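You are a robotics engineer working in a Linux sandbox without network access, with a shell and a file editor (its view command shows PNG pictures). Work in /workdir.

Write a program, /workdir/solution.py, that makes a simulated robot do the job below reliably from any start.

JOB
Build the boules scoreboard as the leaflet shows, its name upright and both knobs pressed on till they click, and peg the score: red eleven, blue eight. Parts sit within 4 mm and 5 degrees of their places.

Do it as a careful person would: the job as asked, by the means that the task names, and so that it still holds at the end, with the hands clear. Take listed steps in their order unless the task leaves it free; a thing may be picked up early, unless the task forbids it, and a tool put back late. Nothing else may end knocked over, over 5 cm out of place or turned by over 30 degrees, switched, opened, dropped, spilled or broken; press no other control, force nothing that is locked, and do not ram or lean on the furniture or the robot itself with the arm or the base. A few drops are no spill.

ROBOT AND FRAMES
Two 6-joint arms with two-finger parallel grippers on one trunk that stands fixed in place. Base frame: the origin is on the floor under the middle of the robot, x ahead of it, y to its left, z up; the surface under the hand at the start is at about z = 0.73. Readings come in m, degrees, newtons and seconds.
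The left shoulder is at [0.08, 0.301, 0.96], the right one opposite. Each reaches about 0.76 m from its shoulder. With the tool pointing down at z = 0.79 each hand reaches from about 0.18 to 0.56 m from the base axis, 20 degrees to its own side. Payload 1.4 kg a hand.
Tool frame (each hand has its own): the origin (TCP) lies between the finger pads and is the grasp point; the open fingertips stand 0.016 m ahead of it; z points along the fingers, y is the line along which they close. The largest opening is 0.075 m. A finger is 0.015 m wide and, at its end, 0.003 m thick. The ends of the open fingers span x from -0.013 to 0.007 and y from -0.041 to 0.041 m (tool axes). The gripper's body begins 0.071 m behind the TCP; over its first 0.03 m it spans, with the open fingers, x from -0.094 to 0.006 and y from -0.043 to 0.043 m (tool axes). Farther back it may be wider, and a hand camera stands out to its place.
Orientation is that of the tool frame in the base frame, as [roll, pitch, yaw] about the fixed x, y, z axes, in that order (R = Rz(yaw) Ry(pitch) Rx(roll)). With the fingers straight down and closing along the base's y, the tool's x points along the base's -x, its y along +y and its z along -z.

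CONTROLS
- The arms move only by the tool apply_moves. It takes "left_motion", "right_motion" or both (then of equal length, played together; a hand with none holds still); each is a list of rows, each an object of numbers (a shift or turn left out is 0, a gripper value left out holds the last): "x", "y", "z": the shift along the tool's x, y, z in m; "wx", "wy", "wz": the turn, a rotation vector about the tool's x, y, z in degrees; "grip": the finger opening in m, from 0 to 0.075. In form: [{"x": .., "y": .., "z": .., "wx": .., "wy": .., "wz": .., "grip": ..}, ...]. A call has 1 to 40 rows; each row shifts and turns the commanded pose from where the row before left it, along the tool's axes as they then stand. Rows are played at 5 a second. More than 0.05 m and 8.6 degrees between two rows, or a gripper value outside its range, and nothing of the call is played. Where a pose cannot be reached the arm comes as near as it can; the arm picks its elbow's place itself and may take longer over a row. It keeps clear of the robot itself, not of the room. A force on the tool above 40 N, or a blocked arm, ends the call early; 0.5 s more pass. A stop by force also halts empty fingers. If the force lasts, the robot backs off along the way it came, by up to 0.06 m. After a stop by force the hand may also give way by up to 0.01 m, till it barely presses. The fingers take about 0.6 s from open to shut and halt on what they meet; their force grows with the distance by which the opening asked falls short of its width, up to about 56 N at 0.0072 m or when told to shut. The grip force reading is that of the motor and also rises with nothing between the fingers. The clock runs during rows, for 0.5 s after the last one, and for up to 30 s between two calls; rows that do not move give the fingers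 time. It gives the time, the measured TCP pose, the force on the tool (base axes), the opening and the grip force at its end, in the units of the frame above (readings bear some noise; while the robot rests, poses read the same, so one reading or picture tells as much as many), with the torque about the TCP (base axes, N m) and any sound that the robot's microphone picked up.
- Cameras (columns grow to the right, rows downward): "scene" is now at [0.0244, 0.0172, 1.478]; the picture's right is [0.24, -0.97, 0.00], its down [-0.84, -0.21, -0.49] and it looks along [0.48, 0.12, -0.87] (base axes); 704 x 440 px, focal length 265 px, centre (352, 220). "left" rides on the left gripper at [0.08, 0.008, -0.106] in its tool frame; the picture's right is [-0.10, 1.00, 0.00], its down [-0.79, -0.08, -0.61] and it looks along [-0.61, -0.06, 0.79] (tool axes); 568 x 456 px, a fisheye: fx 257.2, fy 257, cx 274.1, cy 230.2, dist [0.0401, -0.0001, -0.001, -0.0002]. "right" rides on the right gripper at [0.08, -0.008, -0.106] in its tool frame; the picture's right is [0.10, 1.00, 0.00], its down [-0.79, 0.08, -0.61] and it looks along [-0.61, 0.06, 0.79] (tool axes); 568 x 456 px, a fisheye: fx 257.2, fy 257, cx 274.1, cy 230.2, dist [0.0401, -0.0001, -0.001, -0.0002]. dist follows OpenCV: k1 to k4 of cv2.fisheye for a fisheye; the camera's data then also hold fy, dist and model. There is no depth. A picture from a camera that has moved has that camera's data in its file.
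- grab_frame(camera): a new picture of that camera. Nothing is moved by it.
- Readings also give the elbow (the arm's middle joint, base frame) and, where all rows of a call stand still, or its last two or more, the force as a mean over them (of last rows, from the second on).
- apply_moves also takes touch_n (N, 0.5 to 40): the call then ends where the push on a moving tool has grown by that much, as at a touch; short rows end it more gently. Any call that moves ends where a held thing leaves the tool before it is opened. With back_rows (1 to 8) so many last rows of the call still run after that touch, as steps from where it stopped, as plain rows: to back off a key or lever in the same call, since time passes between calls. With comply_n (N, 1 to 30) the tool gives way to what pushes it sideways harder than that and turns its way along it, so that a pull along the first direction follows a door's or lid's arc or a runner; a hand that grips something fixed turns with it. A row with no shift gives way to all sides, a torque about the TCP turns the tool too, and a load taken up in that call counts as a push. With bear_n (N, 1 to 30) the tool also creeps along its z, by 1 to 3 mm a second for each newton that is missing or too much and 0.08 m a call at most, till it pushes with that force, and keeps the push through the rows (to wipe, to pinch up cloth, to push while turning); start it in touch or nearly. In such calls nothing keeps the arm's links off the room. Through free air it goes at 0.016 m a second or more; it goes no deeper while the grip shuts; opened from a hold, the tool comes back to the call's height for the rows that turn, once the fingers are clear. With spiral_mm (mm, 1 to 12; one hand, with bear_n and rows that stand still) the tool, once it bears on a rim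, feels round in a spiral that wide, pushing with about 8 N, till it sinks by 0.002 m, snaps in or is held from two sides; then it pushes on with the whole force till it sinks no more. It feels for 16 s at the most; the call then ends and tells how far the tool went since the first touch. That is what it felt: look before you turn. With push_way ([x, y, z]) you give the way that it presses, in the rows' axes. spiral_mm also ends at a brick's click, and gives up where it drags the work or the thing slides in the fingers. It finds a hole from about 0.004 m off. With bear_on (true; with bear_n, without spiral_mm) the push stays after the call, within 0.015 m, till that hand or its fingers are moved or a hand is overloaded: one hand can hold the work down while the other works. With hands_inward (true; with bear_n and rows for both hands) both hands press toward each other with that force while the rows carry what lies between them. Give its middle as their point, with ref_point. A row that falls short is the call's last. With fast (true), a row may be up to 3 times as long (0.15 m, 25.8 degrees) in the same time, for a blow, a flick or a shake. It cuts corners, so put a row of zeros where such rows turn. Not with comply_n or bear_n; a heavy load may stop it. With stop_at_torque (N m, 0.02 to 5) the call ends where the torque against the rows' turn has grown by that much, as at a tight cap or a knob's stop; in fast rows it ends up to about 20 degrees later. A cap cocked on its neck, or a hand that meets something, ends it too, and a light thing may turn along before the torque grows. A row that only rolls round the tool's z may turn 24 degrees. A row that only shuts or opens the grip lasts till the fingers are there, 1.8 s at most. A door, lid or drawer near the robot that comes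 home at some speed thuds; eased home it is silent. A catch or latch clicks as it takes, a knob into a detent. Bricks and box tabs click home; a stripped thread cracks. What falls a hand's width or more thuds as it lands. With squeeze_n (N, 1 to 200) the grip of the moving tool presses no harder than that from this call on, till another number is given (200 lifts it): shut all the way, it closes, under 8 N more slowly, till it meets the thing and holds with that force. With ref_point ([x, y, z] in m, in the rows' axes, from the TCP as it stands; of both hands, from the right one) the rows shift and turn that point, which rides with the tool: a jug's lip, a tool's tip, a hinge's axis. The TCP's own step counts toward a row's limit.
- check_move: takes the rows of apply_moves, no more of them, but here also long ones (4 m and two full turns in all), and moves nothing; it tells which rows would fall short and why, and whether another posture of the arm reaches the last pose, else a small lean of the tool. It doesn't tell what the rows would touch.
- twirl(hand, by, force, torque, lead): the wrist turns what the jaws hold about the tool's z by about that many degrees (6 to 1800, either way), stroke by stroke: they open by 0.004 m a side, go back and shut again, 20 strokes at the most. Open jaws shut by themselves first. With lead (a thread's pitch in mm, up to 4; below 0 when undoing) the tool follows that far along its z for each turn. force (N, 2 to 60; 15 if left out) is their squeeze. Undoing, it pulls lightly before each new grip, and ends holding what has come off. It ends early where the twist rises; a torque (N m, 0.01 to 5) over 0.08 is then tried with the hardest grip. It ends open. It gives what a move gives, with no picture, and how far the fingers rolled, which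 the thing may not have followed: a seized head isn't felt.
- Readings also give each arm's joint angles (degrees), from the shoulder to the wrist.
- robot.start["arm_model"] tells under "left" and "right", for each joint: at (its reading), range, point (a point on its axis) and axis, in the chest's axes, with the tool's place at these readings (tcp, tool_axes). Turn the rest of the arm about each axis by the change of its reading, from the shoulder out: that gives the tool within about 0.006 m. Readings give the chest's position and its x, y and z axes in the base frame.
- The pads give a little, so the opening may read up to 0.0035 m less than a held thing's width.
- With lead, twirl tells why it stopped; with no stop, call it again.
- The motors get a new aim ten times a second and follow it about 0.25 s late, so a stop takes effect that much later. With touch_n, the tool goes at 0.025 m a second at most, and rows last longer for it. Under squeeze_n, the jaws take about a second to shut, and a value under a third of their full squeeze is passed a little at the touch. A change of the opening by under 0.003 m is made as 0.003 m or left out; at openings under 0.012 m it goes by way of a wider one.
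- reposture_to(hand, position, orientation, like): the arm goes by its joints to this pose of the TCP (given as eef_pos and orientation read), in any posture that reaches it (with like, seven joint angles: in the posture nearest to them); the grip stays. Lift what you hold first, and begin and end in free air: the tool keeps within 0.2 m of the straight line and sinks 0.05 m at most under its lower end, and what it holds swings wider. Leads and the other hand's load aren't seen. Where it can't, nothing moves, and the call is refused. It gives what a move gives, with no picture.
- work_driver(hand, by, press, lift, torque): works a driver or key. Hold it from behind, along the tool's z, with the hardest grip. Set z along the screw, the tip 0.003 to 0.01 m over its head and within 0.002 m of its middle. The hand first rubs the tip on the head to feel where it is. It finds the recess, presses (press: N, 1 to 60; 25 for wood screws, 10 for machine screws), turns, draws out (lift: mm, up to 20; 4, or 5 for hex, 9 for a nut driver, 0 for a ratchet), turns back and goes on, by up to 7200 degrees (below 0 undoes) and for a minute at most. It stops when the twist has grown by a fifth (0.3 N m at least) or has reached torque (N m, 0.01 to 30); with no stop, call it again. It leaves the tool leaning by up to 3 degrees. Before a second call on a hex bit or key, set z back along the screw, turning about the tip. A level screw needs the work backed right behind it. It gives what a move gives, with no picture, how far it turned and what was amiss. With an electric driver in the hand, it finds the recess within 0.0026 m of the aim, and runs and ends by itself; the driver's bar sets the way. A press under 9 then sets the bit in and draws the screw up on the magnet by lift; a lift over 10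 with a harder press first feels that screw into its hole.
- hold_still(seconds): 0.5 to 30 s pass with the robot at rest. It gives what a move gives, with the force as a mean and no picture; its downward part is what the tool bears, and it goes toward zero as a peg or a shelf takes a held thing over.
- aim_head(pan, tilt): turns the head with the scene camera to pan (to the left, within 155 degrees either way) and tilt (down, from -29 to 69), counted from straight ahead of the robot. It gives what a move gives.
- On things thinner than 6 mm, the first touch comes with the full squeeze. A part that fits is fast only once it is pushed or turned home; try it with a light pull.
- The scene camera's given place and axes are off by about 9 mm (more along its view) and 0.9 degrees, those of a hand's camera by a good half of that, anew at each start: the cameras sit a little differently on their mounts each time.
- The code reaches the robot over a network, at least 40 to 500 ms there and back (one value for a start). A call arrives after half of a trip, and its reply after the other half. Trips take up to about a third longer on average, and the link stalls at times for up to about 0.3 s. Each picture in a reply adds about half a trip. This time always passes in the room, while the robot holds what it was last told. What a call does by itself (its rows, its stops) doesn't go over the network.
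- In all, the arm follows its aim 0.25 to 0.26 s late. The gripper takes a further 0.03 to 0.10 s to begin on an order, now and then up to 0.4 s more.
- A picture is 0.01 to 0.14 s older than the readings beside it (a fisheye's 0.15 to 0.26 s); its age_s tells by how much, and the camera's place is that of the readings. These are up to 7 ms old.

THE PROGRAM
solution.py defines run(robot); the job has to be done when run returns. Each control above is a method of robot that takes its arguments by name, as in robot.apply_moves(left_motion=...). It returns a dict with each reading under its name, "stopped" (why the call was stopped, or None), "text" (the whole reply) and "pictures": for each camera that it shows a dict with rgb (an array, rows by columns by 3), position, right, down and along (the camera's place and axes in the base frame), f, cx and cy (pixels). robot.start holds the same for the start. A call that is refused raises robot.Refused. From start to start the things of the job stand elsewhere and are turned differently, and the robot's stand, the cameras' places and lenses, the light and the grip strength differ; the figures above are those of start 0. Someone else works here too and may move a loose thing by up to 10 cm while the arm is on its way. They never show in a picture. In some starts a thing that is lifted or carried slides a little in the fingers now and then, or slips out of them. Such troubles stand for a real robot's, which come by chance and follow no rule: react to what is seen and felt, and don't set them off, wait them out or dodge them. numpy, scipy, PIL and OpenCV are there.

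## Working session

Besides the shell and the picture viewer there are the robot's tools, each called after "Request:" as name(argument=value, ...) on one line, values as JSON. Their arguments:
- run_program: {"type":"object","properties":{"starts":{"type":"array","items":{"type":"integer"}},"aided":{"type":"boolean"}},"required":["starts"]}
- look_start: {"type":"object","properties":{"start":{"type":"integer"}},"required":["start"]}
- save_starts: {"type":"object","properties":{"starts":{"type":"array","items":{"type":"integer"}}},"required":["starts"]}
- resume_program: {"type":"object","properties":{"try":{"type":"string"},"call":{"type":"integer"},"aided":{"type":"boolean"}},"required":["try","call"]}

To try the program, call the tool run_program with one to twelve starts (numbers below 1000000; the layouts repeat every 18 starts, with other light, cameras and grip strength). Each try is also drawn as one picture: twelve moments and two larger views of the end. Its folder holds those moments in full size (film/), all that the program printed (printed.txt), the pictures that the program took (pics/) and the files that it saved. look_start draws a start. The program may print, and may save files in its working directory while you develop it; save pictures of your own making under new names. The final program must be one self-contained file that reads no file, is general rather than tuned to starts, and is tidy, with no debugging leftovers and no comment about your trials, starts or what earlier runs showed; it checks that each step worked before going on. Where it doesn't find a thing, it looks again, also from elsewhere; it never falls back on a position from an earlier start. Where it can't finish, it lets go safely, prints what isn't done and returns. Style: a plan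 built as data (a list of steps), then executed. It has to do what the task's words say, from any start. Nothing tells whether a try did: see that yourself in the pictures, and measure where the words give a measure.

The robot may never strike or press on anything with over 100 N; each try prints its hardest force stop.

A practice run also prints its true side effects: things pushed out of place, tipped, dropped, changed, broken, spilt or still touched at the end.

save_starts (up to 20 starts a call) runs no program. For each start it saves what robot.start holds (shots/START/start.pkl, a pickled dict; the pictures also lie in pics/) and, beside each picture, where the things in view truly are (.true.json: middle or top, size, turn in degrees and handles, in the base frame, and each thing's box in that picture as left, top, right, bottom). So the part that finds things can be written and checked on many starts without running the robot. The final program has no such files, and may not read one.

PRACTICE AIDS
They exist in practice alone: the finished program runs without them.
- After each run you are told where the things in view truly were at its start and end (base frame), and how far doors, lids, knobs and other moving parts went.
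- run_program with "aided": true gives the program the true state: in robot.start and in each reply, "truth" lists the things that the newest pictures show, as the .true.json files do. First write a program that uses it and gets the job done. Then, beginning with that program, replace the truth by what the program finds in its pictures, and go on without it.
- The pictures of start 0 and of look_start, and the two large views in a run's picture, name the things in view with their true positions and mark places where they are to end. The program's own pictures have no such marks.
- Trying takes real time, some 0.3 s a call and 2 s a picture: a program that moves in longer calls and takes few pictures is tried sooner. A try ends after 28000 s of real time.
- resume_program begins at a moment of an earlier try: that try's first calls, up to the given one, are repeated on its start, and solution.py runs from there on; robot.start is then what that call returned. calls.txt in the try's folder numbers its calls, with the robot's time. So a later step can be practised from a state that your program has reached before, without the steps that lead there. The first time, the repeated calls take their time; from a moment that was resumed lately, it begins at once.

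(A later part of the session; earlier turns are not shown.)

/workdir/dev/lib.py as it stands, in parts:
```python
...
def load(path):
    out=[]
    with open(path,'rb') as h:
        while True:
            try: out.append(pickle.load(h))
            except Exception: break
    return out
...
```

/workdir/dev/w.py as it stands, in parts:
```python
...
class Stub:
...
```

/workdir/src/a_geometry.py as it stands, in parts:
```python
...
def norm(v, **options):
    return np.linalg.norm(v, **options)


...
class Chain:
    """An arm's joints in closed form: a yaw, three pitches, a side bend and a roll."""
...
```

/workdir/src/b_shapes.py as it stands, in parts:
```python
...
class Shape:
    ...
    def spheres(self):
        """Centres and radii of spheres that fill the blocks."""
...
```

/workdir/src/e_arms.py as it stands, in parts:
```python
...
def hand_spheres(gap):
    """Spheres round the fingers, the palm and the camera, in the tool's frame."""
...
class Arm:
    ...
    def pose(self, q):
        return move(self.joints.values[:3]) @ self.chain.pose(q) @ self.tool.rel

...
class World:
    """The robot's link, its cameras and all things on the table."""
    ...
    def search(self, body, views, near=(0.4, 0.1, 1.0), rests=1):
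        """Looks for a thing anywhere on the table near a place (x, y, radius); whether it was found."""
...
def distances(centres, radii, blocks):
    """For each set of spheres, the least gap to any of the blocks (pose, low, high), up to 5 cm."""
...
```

Request:
run_program(starts=[1,2,3], aided=true)

```text
start 1: the program ran to its end; ended at 102 s after 352 calls; force stops 0; side effects: none; picture: runs/008_start1/film.png
truly, at the start (base frame, m): scoreboard foot middle [0.491, 0.198, 0.745], turned 176.0 degrees; red score post middle [0.492, 0.458, 0.739], turned -90.0 degrees; score peg middle [0.33, -0.094, 0.737], turned -55.0 degrees; blue score post middle [0.426, 0.358, 0.739], turned -97.0 degrees; score peg middle [0.403, -0.03, 0.737], turned -103.0 degrees; slate middle [0.489, 0.002, 0.816], turned -71.0 degrees; chalk stick middle [0.517, -0.08, 0.766], turned -71.0 degrees; jack ball middle [0.534, -0.131, 0.767], turned -71.0 degrees; name bar middle [0.316, 0.121, 0.742], turned 101.0 degrees; ball knob middle [0.446, 0.099, 0.747], turned 117.0 degrees; ball knob middle [0.463, -0.2, 0.747], turned 147.0 degrees; slate holder middle [0.506, -0.05, 0.743], turned -71.0 degrees
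truly, at the end (base frame, m): scoreboard foot middle [0.491, 0.198, 0.745], turned 176.0 degrees; red score post middle [0.492, 0.458, 0.739], turned -90.0 degrees; score peg middle [0.33, -0.094, 0.737], turned -55.0 degrees; blue score post middle [0.426, 0.358, 0.739], turned -97.0 degrees; score peg middle [0.403, -0.03, 0.737], turned -103.0 degrees; slate middle [0.489, 0.002, 0.816], turned -71.0 degrees; chalk stick middle [0.517, -0.08, 0.766], turned -71.0 degrees; jack ball middle [0.534, -0.131, 0.767], turned -71.0 degrees; name bar middle [0.316, 0.121, 0.742], turned 101.0 degrees; ball knob middle [0.446, 0.099, 0.747], turned 117.0 degrees; ball knob middle [0.463, -0.2, 0.747], turned 147.0 degrees
: [0.489, 0.002, 0.816], 'size': [0.087, 0.006, 0.16], 'yaw': -71.0, 'tilt': 0, 'foot_top_z': [0.736, 0.896]}, {'name': 'chalk stick', 'centre': [0.517, -0.08, 0.766], 'size': [0.012, 0.012, 0.06], 'yaw': -71.0, 'tilt': 0, 'foot_top_z': [0.736, 0.796]}, {'name': 'jack ball', 'centre': [0.534, -0.131, 0.767], 'size': [0.03, 0.03, 0.03], 'yaw': -71.0, 'tilt': 0, 'foot_top_z': [0.752, 0.782]}, {'name': 'name bar', 'centre': [0.316, 0.121, 0.742], 'size': [0.19, 0.024, 0.024], 'yaw': 101.0, 'tilt': 0, 'foot_top_z': [0.73, 0.754]}, {'name': 'ball knob', 'centre': [0.446, 0.099, 0.747], 'size': [0.028, 0.03, 0.034], 'yaw': 117.0, 'tilt': 0, 'foot_top_z': [0.73, 0.764]}, {'name': 'ball knob', 'centre': [0.463, -0.2, 0.747], 'size': [0.028, 0.03, 0.034], 'yaw': 147.0, 'tilt': 0, 'foot_top_z': [0.73, 0.764]}], 'pictures': {}}
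{'stopped': None, 'text': 'every row is in reach', 'every row is in reach': '', 'truth': [{'name': 'scoreboard foot', 'centre': [0.491, 0.198, 0.745], 'size': [0.22, 0.104, 0.031], 'yaw': 176.0, 'tilt': 0, 'foot_top_z': [0.73, 0.761]}, {'name': 'red score post', 'centre': [0.492, 0.458, 0.739], 'size': [0.046, 0.018, 0.217], 'yaw': -90.0, 'tilt': 90, 'foot_top_z': [0.73, 0.748]}, {'name': 'score peg', 'centre': [0.33, -0.094, 0.737], 'size': [0.014, 0.014, 0.034], 'yaw': -55.0, 'tilt': 90, 'foot_top_z': [0.73, 0.744]}, {'name': 'blue score post', 'centre': [0.426, 0.358, 0.739], 'size': [0.046, 0.018, 0.217], 'yaw': -97.0, 'tilt': 90, 'foot_top_z': [0.73, 0.748]}, {'name': 'score peg', 'centre': [0.403, -0.03, 0.737], 'size': [0.014, 0.014, 0.034], 'yaw': -103.0, 'tilt': 90, 'foot_top_z': [0.73, 0.744]}, {'name': 'slate', 'centre': [0.489, 0.002, 0.816], 'size': [0.087, 0.006, 0.16], 'yaw': -71.0, 'tilt': 0, 'foot_top_z': [0.736, 0.896]}, {'name': 'chalk stick', 'centre': [0.517, -0.08, 0.766], 'size': [0.012, 0.012, 0.06], 'yaw': -71.0, 'tilt': 0, 'foot_top_z': [0.736, 0.796]}, {'name': 'jack ball', 'centre': [0.534, -0.131, 0.767], 'size': [0.03, 0.03, 0.03], 'yaw': -71.0, 'tilt': 0, 'foot_top_z': [0.752, 0.782]}, {'name': 'name bar', 'centre': [0.316, 0.121, 0.742], 'size': [0.19, 0.024, 0.024], 'yaw': 101.0, 'tilt': 0, 'foot_top_z': [0.73, 0.754]}, {'name': 'ball knob', 'centre': [0.446, 0.099, 0.747], 'size': [0.028, 0.03, 0.034], 'yaw': 117.0, 'tilt': 0, 'foot_top_z': [0.73, 0.764]}, {'name': 'ball knob', 'centre': [0.463, -0.2, 0.747], 'size': [0.028, 0.03, 0.034], 'yaw': 147.0, 'tilt': 0, 'foot_top_z': [0.73, 0.764]}], 'pictures': {}}

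start 2: the program ran to its end; ended at 95 s after 352 calls; force stops 0; side effects: none; picture: runs/008_start2/film.png
truly, at the start (base frame, m): scoreboard foot middle [0.412, 0.149, 0.745], turned -94.0 degrees; red score post middle [0.504, 0.474, 0.739], turned -101.0 degrees; score peg middle [0.328, -0.08, 0.737], turned -84.0 degrees; blue score post middle [0.36, 0.351, 0.739], turned -110.0 degrees; score peg middle [0.393, -0.162, 0.737], turned -110.0 degrees; slate middle [0.489, -0.061, 0.816], turned -88.0 degrees; chalk stick middle [0.492, -0.148, 0.766], turned -88.0 degrees; jack ball middle [0.493, -0.202, 0.767], turned -88.0 degrees; name bar middle [0.282, 0.174, 0.742], turned 108.0 degrees; ball knob middle [0.532, 0.06, 0.747], turned -18.0 degrees; ball knob middle [0.421, -0.028, 0.747], turned -78.0 degrees; slate holder middle [0.491, -0.116, 0.743], turned -88.0 degrees; scoreboard leaflet middle [0.715, 0.088, 0.863], turned -94.0 degrees
truly, at the end (base frame, m): scoreboard foot middle [0.412, 0.149, 0.745], turned -94.0 degrees; red score post middle [0.504, 0.474, 0.739], turned -101.0 degrees; score peg middle [0.328, -0.08, 0.737], turned -84.0 degrees; blue score post middle [0.36, 0.351, 0.739], turned -110.0 degrees; score peg middle [0.393, -0.162, 0.737], turned -110.0 degrees; slate middle [0.489, -0.061, 0.816], turned -88.0 degrees; chalk stick middle [0.492, -0.148, 0.766], turned -88.0 degrees; jack ball middle [0.493, -0.202, 0.767], turned -88.0 degrees; name bar middle [0.282, 0.174, 0.742], turned 108.0 degrees; ball knob middle [0.532, 0.06, 0.747], turned -18.0 degrees; ball knob middle [0.421, -0.028, 0.747], turned -78.0 degrees
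, -0.061, 0.816], 'size': [0.087, 0.006, 0.16], 'yaw': -88.0, 'tilt': 0, 'foot_top_z': [0.736, 0.896]}, {'name': 'chalk stick', 'centre': [0.492, -0.148, 0.766], 'size': [0.012, 0.012, 0.06], 'yaw': -88.0, 'tilt': 0, 'foot_top_z': [0.736, 0.796]}, {'name': 'jack ball', 'centre': [0.493, -0.202, 0.767], 'size': [0.03, 0.03, 0.03], 'yaw': -88.0, 'tilt': 0, 'foot_top_z': [0.752, 0.782]}, {'name': 'name bar', 'centre': [0.282, 0.174, 0.742], 'size': [0.19, 0.024, 0.024], 'yaw': 108.0, 'tilt': 0, 'foot_top_z': [0.73, 0.754]}, {'name': 'ball knob', 'centre': [0.532, 0.06, 0.747], 'size': [0.028, 0.03, 0.034], 'yaw': -18.0, 'tilt': 0, 'foot_top_z': [0.73, 0.764]}, {'name': 'ball knob', 'centre': [0.421, -0.028, 0.747], 'size': [0.028, 0.03, 0.034], 'yaw': -78.0, 'tilt': 0, 'foot_top_z': [0.73, 0.764]}], 'pictures': {}}
{'stopped': None, 'text': 'every row is in reach', 'every row is in reach': '', 'truth': [{'name': 'scoreboard foot', 'centre': [0.412, 0.149, 0.745], 'size': [0.22, 0.104, 0.031], 'yaw': -94.0, 'tilt': 0, 'foot_top_z': [0.73, 0.761]}, {'name': 'red score post', 'centre': [0.504, 0.474, 0.739], 'size': [0.046, 0.018, 0.217], 'yaw': -101.0, 'tilt': 90, 'foot_top_z': [0.73, 0.748]}, {'name': 'score peg', 'centre': [0.328, -0.08, 0.737], 'size': [0.014, 0.014, 0.034], 'yaw': -84.0, 'tilt': 90, 'foot_top_z': [0.73, 0.744]}, {'name': 'blue score post', 'centre': [0.36, 0.351, 0.739], 'size': [0.046, 0.018, 0.217], 'yaw': -110.0, 'tilt': 90, 'foot_top_z': [0.73, 0.748]}, {'name': 'score peg', 'centre': [0.393, -0.162, 0.737], 'size': [0.014, 0.014, 0.034], 'yaw': -110.0, 'tilt': 90, 'foot_top_z': [0.73, 0.744]}, {'name': 'slate', 'centre': [0.489, -0.061, 0.816], 'size': [0.087, 0.006, 0.16], 'yaw': -88.0, 'tilt': 0, 'foot_top_z': [0.736, 0.896]}, {'name': 'chalk stick',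 'centre': [0.492, -0.148, 0.766], 'size': [0.012, 0.012, 0.06], 'yaw': -88.0, 'tilt': 0, 'foot_top_z': [0.736, 0.796]}, {'name': 'jack ball', 'centre': [0.493, -0.202, 0.767], 'size': [0.03, 0.03, 0.03], 'yaw': -88.0, 'tilt': 0, 'foot_top_z': [0.752, 0.782]}, {'name': 'name bar', 'centre': [0.282, 0.174, 0.742], 'size': [0.19, 0.024, 0.024], 'yaw': 108.0, 'tilt': 0, 'foot_top_z': [0.73, 0.754]}, {'name': 'ball knob', 'centre': [0.532, 0.06, 0.747], 'size': [0.028, 0.03, 0.034], 'yaw': -18.0, 'tilt': 0, 'foot_top_z': [0.73, 0.764]}, {'name': 'ball knob', 'centre': [0.421, -0.028, 0.747], 'size': [0.028, 0.03, 0.034], 'yaw': -78.0, 'tilt': 0, 'foot_top_z': [0.73, 0.764]}], 'pictures': {}}

start 3: the program ran to its end; ended at 58 s after 352 calls; force stops 0; side effects: none; picture: runs/008_start3/film.png
truly, at the start (base frame, m): scoreboard foot middle [0.574, 0.059, 0.745], turned 41.0 degrees; red score post middle [0.461, 0.385, 0.739], turned -86.0 degrees; score peg middle [0.516, -0.09, 0.737], turned -116.0 degrees; blue score post middle [0.523, 0.3, 0.739], turned -92.0 degrees; score peg middle [0.372, -0.087, 0.737], turned -54.0 degrees; slate middle [0.644, -0.141, 0.816], turned -60.0 degrees; chalk stick middle [0.687, -0.217, 0.766], turned -60.0 degrees; jack ball middle [0.713, -0.264, 0.767], turned -60.0 degrees; name bar middle [0.386, 0.153, 0.742], turned -113.0 degrees; ball knob middle [0.521, -0.309, 0.747], turned 171.0 degrees; ball knob middle [0.509, -0.202, 0.747], turned 39.0 degrees
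truly, at the end (base frame, m): scoreboard foot middle [0.574, 0.059, 0.745], turned 41.0 degrees; red score post middle [0.461, 0.385, 0.739], turned -86.0 degrees; score peg middle [0.516, -0.09, 0.737], turned -116.0 degrees; blue score post middle [0.523, 0.3, 0.739], turned -92.0 degrees; score peg middle [0.372, -0.087, 0.737], turned -54.0 degrees; slate middle [0.644, -0.141, 0.816], turned -60.0 degrees; chalk stick middle [0.687, -0.217, 0.766], turned -60.0 degrees; jack ball middle [0.713, -0.264, 0.767], turned -60.0 degrees; name bar middle [0.386, 0.153, 0.742], turned -113.0 degrees; ball knob middle [0.521, -0.309, 0.747], turned 171.0 degrees; ball knob middle [0.509, -0.202, 0.747], turned 39.0 degrees
ilt': 0, 'foot_top_z': [0.752, 0.782]}, {'name': 'name bar', 'centre': [0.386, 0.153, 0.742], 'size': [0.19, 0.024, 0.024], 'yaw': -113.0, 'tilt': 0, 'foot_top_z': [0.73, 0.754]}, {'name': 'ball knob', 'centre': [0.521, -0.309, 0.747], 'size': [0.028, 0.03, 0.034], 'yaw': 171.0, 'tilt': 0, 'foot_top_z': [0.73, 0.764]}, {'name': 'ball knob', 'centre': [0.509, -0.202, 0.747], 'size': [0.028, 0.03, 0.034], 'yaw': 39.0, 'tilt': 0, 'foot_top_z': [0.73, 0.764]}], 'pictures': {}}
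{'stopped': None, 'text': "left hand would fall short: row 22, 23, 24, 25, 26, 27, 28, 29, 30 (row 22: the arm would meet the robot's body; short by 0.012 m and 3.0 degrees; no clear posture reaches the last pose from here)", 'left hand would fall short': "row 22, 23, 24, 25, 26, 27, 28, 29, 30 (row 22: the arm would meet the robot's body; short by 0.012 m and 3.0 degrees; no clear posture reaches the last pose from here)", 'truth': [{'name': 'scoreboard foot', 'centre': [0.574, 0.059, 0.745], 'size': [0.22, 0.104, 0.031], 'yaw': 41.0, 'tilt': 0, 'foot_top_z': [0.73, 0.761]}, {'name': 'red score post', 'centre': [0.461, 0.385, 0.739], 'size': [0.046, 0.018, 0.217], 'yaw': -86.0, 'tilt': 90, 'foot_top_z': [0.73, 0.748]}, {'name': 'score peg', 'centre': [0.516, -0.09, 0.737], 'size': [0.014, 0.014, 0.034], 'yaw': -116.0, 'tilt': 90, 'foot_top_z': [0.73, 0.744]}, {'name': 'blue score post', 'centre': [0.523, 0.3, 0.739], 'size': [0.046, 0.018, 0.217], 'yaw': -92.0, 'tilt': 90, 'foot_top_z': [0.73, 0.748]}, {'name': 'score peg', 'centre': [0.372, -0.087, 0.737], 'size': [0.014, 0.014, 0.034], 'yaw': -54.0, 'tilt': 90, 'foot_top_z': [0.73, 0.744]}, {'name': 'slate', 'centre': [0.644, -0.141, 0.816], 'size': [0.087, 0.006, 0.16], 'yaw': -60.0, 'tilt': 0, 'foot_top_z': [0.736, 0.896]}, {'name': 'chalk stick', 'centre': [0.687, -0.217, 0.766], 'size': [0.012, 0.012, 0.06], 'yaw': -60.0, 'tilt': 0, 'foot_top_z': [0.736, 0.796]}, {'name': 'jack ball', 'centre': [0.713, -0.264, 0.767], 'size': [0.03, 0.03, 0.03], 'yaw': -60.0, 'tilt': 0, 'foot_top_z': [0.752, 0.782]}, {'name': 'name bar', 'centre': [0.386, 0.153, 0.742], 'size': [0.19, 0.024, 0.024], 'yaw': -113.0, 'tilt': 0, 'foot_top_z': [0.73, 0.754]}, {'name': 'ball knob', 'centre': [0.521, -0.309, 0.747], 'size': [0.028, 0.03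, 0.034], 'yaw': 171.0, 'tilt': 0, 'foot_top_z': [0.73, 0.764]}, {'name': 'ball knob', 'centre': [0.509, -0.202, 0.747], 'size': [0.028, 0.03, 0.034], 'yaw': 39.0, 'tilt': 0, 'foot_top_z': [0.73, 0.764]}], 'pictures': {}}
```

```bash
cd /workdir/dev; cat > sm.py <<'E'
from w import *
import re, collections
def data():
    ok=[];bad=[];why=collections.Counter()
    for i in (1,2,3):
        L=load(f'/workdir/runs/008_start{i}/log.pkl'); ch=Chain(L[0][2],'left')
        for (n,a,r),(n2,a2,_) in zip(L,L[1:]):
            if n=='check_move':
                Q=np.linspace(a2[1],a2[2],31)[1:]; m=re.search(r'\(row (\d+): ([^;]*);',r['text'])
                k=int(m.group(1))-1 if m else 30
                ok+=list(Q[:k])
                if m: bad.append((Q[k],m.group(2))); why[m.group(2)]+=1
    return L[0][2],np.array(ok),bad,why
if __name__=='__main__':
    st,ok,bad,why=data(); print(why,len(ok))
    w=World(Stub(st)); arm=w.arms[0]
    H=hand_spheres(0.075)
    for reason in why:
        Q=np.array([q for q,y in bad if y==reason]); print(reason)
        c,r=arm.spheres(Q,H); c-=arm.joints.values[:3]
        d=distances(c[:,6:],r[6:],[(np.eye(4),*b) for b in TRUNK.blocks[:1]])
        dd=(norm(c[:,11:,None]-c[:,None,:6],axis=-1)-r[11:,None]-r[:6]).min((1,2))
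        for q,a,b,cc in list(zip(Q,d,dd,c))[:45]:
            T=arm.chain.pose(q); print(q.round(0),T[:3,3].round(3),'plat %.0f upper %.0f'%(a*1e3,b*1e3))
E
python sm.py
```

```text
Counter({"the arm would meet the robot's body": 157}) 30590
the arm would meet the robot's body
[ 14. -52. 166.  51.  46.  37.] [0.099 0.152 0.901] plat -24 upper -16
[ 62.  15. 122.  23.  74. -41.] [ 0.207 -0.02   0.838] plat -17 upper 174
[-54.   3. 150.   2.  93.  -6.] [0.199 0.517 0.794] plat -38 upper 73
[-68.  23. 147. -19.  54.  24.] [0.268 0.522 0.776] plat -1 upper 123
[ 46.   3. 132.  52.  89.  49.] [0.165 0.139 0.857] plat -10 upper 82
[ 54.  18. 142. -32.  49.  68.] [ 0.166 -0.08   0.885] plat -4 upper 166
[-35. -26. 157.  38.  91.  79.] [0.22  0.362 0.843] plat -22 upper 40
[-62.   5. 159.   1.  96. -75.] [0.112 0.523 0.775] plat -9 upper 74
[ 15. -24. 161.  32.  93. -64.] [0.218 0.309 0.826] plat -20 upper 32
[ 64.  22. 113.  36.  91.  -9.] [0.209 0.012 0.826] plat -19 upper 126
[ 29.   5. 160.  13. 121.  -6.] [0.215 0.318 0.786] plat -29 upper 10
[-62. -36. 157.  55.  33. -60.] [0.212 0.331 0.904] plat -14 upper -12
[ 37. -20. 149.  42.  90.  74.] [0.182 0.156 0.861] plat -18 upper 54
[-17. -10. 155.  29.  85. -62.] [0.21  0.371 0.807] plat -7 upper 61
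[ 42.   2. 155. -11.  55. -94.] [0.251 0.046 0.827] plat -3 upper 103
[ -2. -22. 145.  38.  72.   5.] [0.254 0.252 0.887] plat 50 upper -15
[ 13. -36. 140.  53. 112.  16.] [0.238 0.313 0.944] plat 50 upper -18
[-70.  15. 125.  66.  79. -63.] [0.109 0.457 0.854] plat -21 upper 73
[ 59. -14. 134.  77. 136.  23.] [0.205 0.267 0.965] plat 41 upper -28
[ 70.   8. 129.  35.  90. -69.] [0.199 0.044 0.846] plat -28 upper 154
[71. 28. 94. 53. 91. 89.] [ 0.152 -0.094  0.872] plat -23 upper 189
[ 62.  20. 132. -34.  89.  23.] [ 0.265 -0.124  0.87 ] plat -21 upper 188
[-49. -15. 156.  21.  93.  97.] [0.236 0.452 0.833] plat -19 upper 66
[ 55. -38. 146.  37.  88.  -6.] [0.18  0.126 0.926] plat 18 upper -17
[ 73.  25. 104.  74.  80. -55.] [0.138 0.073 0.874] plat -15 upper 128
[ 56.   2. 149. -15.  57. -41.] [ 0.196 -0.019  0.854] plat -22 upper 132
[ 53.  11. 122.  65.  96.  32.] [0.166 0.153 0.88 ] plat -21 upper 54
[-38.  41. 120.  54.  44. -46.] [0.264 0.335 0.793] plat -22 upper 93
[-15. -37. 141.  49.  91.  11.] [0.24  0.341 0.935] plat 50 upper -17
[ 71.  28. 128. -20. 111.  -1.] [ 0.257 -0.084  0.802] plat -6 upper 194
[ 59. -24. 163.  -2.  80. -52.] [0.201 0.074 0.862] plat -26 upper 59
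[ 52.  -8. 150.  23.  92.  56.] [0.173 0.109 0.825] plat -14 upper 87
[ 36. -33. 143.  42.  96.   9.] [0.23  0.19  0.922] plat 49 upper -16
[ 22.  -6. 147.  42.  89.  84.] [0.206 0.193 0.83 ] plat -11 upper 65
[-22. -48. 149.  58.  85. -60.] [0.184 0.375 0.914] plat -3 upper -3
[ 62. -12. 155.  -5.  74. -45.] [0.189 0.025 0.861] plat -26 upper 99
[-37. -26. 138.  53.  56.  -8.] [0.244 0.331 0.941] plat 50 upper -12
[ 37.   7. 155.  17. 111.   0.] [0.213 0.26  0.779] plat -30 upper 11
[ 17.  10. 159.  11.  90. 104.] [0.222 0.206 0.751] plat 14 upper 63
[ 37. -12. 152.  23.  76.  11.] [0.185 0.142 0.834] plat -12 upper 5
[-90.   9. 148.  14.  94.  16.] [0.062 0.508 0.774] plat -38 upper 51
[ 74. -24. 144.  40. 123.  14.] [0.192 0.141 0.911] plat -2 upper -13
[-25.  11. 134.  55.  93.   4.] [0.184 0.364 0.841] plat -3 upper 1
[ 29.  12. 150.  20.  91. -24.] [0.205 0.245 0.765] plat -26 upper 32
[ -7. -12. 145.  38. 113.  17.] [0.232 0.374 0.859] plat 27 upper -10
```

```bash
cd /workdir/dev; cat > sm2.py <<'E'
from sm import *
st,ok,bad,why=data(); w=World(Stub(st)); arm=w.arms[0]; H=hand_spheres(0.075)
B=np.array([q for q,_ in bad])
def m(Q,zlow=0.85,xf=0.165):
    c,r=arm.spheres(Q,H)
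    d=distances(c[:,8:],r[8:],[(np.eye(4),np.array([-.07,-.45,zlow]),np.array([xf,.45,.892]))])
    dd=(norm(c[:,11:,None]-c[:,None,:6],axis=-1)-r[11:,None]-r[:6]).min((1,2))
    base=distances(c[:,11:],r[11:],[(np.eye(4),np.array([.02,.26,.89]),np.array([.10,.34,.96]))])
    t=distances(c[:,6:],r[6:],[(np.eye(4),*TRUNK.blocks[1])])
    return np.c_[d,dd,base,t]
for zl in (0.85,0.83,0.81):
    mb=m(B,zl); mo=m(ok,zl)
    print(zl,'bad pct',np.percentile(mb.min(1),[5,25,50,75,90,95,100])*1e3,'ok pct',np.percentile(mo.min(1),[0,.5,1,2,3,5,10])*1e3)
mb=m(B); mo=m(ok)
for k in np.argsort(-mb.min(1))[:14]:
    print(B[k].round(0),arm.chain.pose(B[k])[:3,3].round(3),(mb[k]*1e3).round(0))
print('ok')
for k in np.argsort(mo.min(1))[:10]:
    print(ok[k].round(0),arm.chain.pose(ok[k])[:3,3].round(3),(mo[k]*1e3).round(0))
E
python sm2.py
```

```text
0.85 bad pct [-37.8091 -22.9051 -18.0505 -10.5741  -4.0369  -1.3302  13.6248] ok pct [-56.0605 -18.986  -12.0756  -2.7597   5.334   17.8864  39.3322]
0.83 bad pct [-44.4439 -25.6173 -18.4174 -10.8472  -5.8066  -2.1982  11.0293] ok pct [-56.0605 -18.986  -12.2332  -2.8493   5.1585  17.4141  39.0845]
0.81 bad pct [-44.4439 -25.6173 -18.531  -11.3242  -6.2065  -3.4398   6.4202] ok pct [-56.0605 -18.986  -12.2463  -2.8493   5.1101  17.35    39.002 ]
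[ 17.  10. 159.  11.  90. 104.] [0.222 0.206 0.751] [14. 63. 50. 50.]
[-18.  32. 162. -67. 127. -22.] [0.302 0.497 0.778] [ 11. 103.  50.  50.]
[52. 46. 98. 74. 93. 22.] [0.19  0.12  0.816] [ 8. 80. 50. 50.]
[ 48.  37. 108.  68.  87.  51.] [0.173 0.113 0.821] [  7. 125.  50.  50.]
[ 30.  26. 130.  53.  94.  98.] [0.2   0.184 0.783] [  3. 104.  50.  50.]
[-10.  37. 135.  47.  63.  47.] [0.193 0.219 0.795] [ 3. 85. 50. 50.]
[ 57.  23. 121.  49. 100. -63.] [0.247 0.132 0.818] [ -1. 146.  50.  50.]
[-41.  13. 141.  29.  90.  32.] [0.221 0.41  0.785] [-1. 58. 50. 50.]
[ 62.  45.  89.  69.  90. -37.] [0.224 0.046 0.813] [ -1. 133.  50.  50.]
[-68.  23. 147. -19.  54.  24.] [0.268 0.522 0.776] [ -1. 123.  50.  50.]
[ 39.   9. 131.  58.  95.  29.] [0.178 0.198 0.854] [-2. 31. 50. 50.]
[ 34.  26. 123.  69.  98.  38.] [0.172 0.221 0.85 ] [-2. 54. 50. 50.]
[ 42.   2. 155. -11.  55. -94.] [0.251 0.046 0.827] [ -3. 103.  50.  50.]
[-22. -48. 149.  58.  85. -60.] [0.184 0.375 0.914] [-3. -3. 23. 50.]
ok
[ 95.   5. 110.  20. 126.  -3.] [ 0.122 -0.111  0.995] [ 50. 177.  50. -56.]
[ 92.  18. 102.  66.  87. -73.] [ 0.085 -0.003  0.902] [ -9. 166.  50. -51.]
[ 74.   1. 114.  51.  86.  76.] [ 0.097 -0.02   0.943] [ 27. 172.  50. -50.]
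[  91.  -15.  123.   34.   85. -103.] [ 0.083 -0.06   1.013] [ 50. 171.  50. -49.]
[ 79.  -6. 127.  35.  94.  76.] [ 0.092 -0.021  0.922] [  1. 158.  50. -47.]
[87. 23. 92. 56. 81. 27.] [ 0.038 -0.068  0.911] [ -3. 141.  50. -46.]
[ 76.  -7. 127.  36.  94.  73.] [ 0.108 -0.018  0.925] [  4. 159.  50. -45.]
[ 73.  -7. 126.  36.  94.  70.] [ 0.124 -0.014  0.929] [  8. 161.  50. -43.]
[ 75.   1. 122.  -3.  61.  84.] [ 0.057 -0.147  1.037] [ 50. 200.  50. -42.]
[-102.   -9.  155.    7.   69.  -42.] [0.042 0.544 0.821] [-42.  84.  50.  50.]
```

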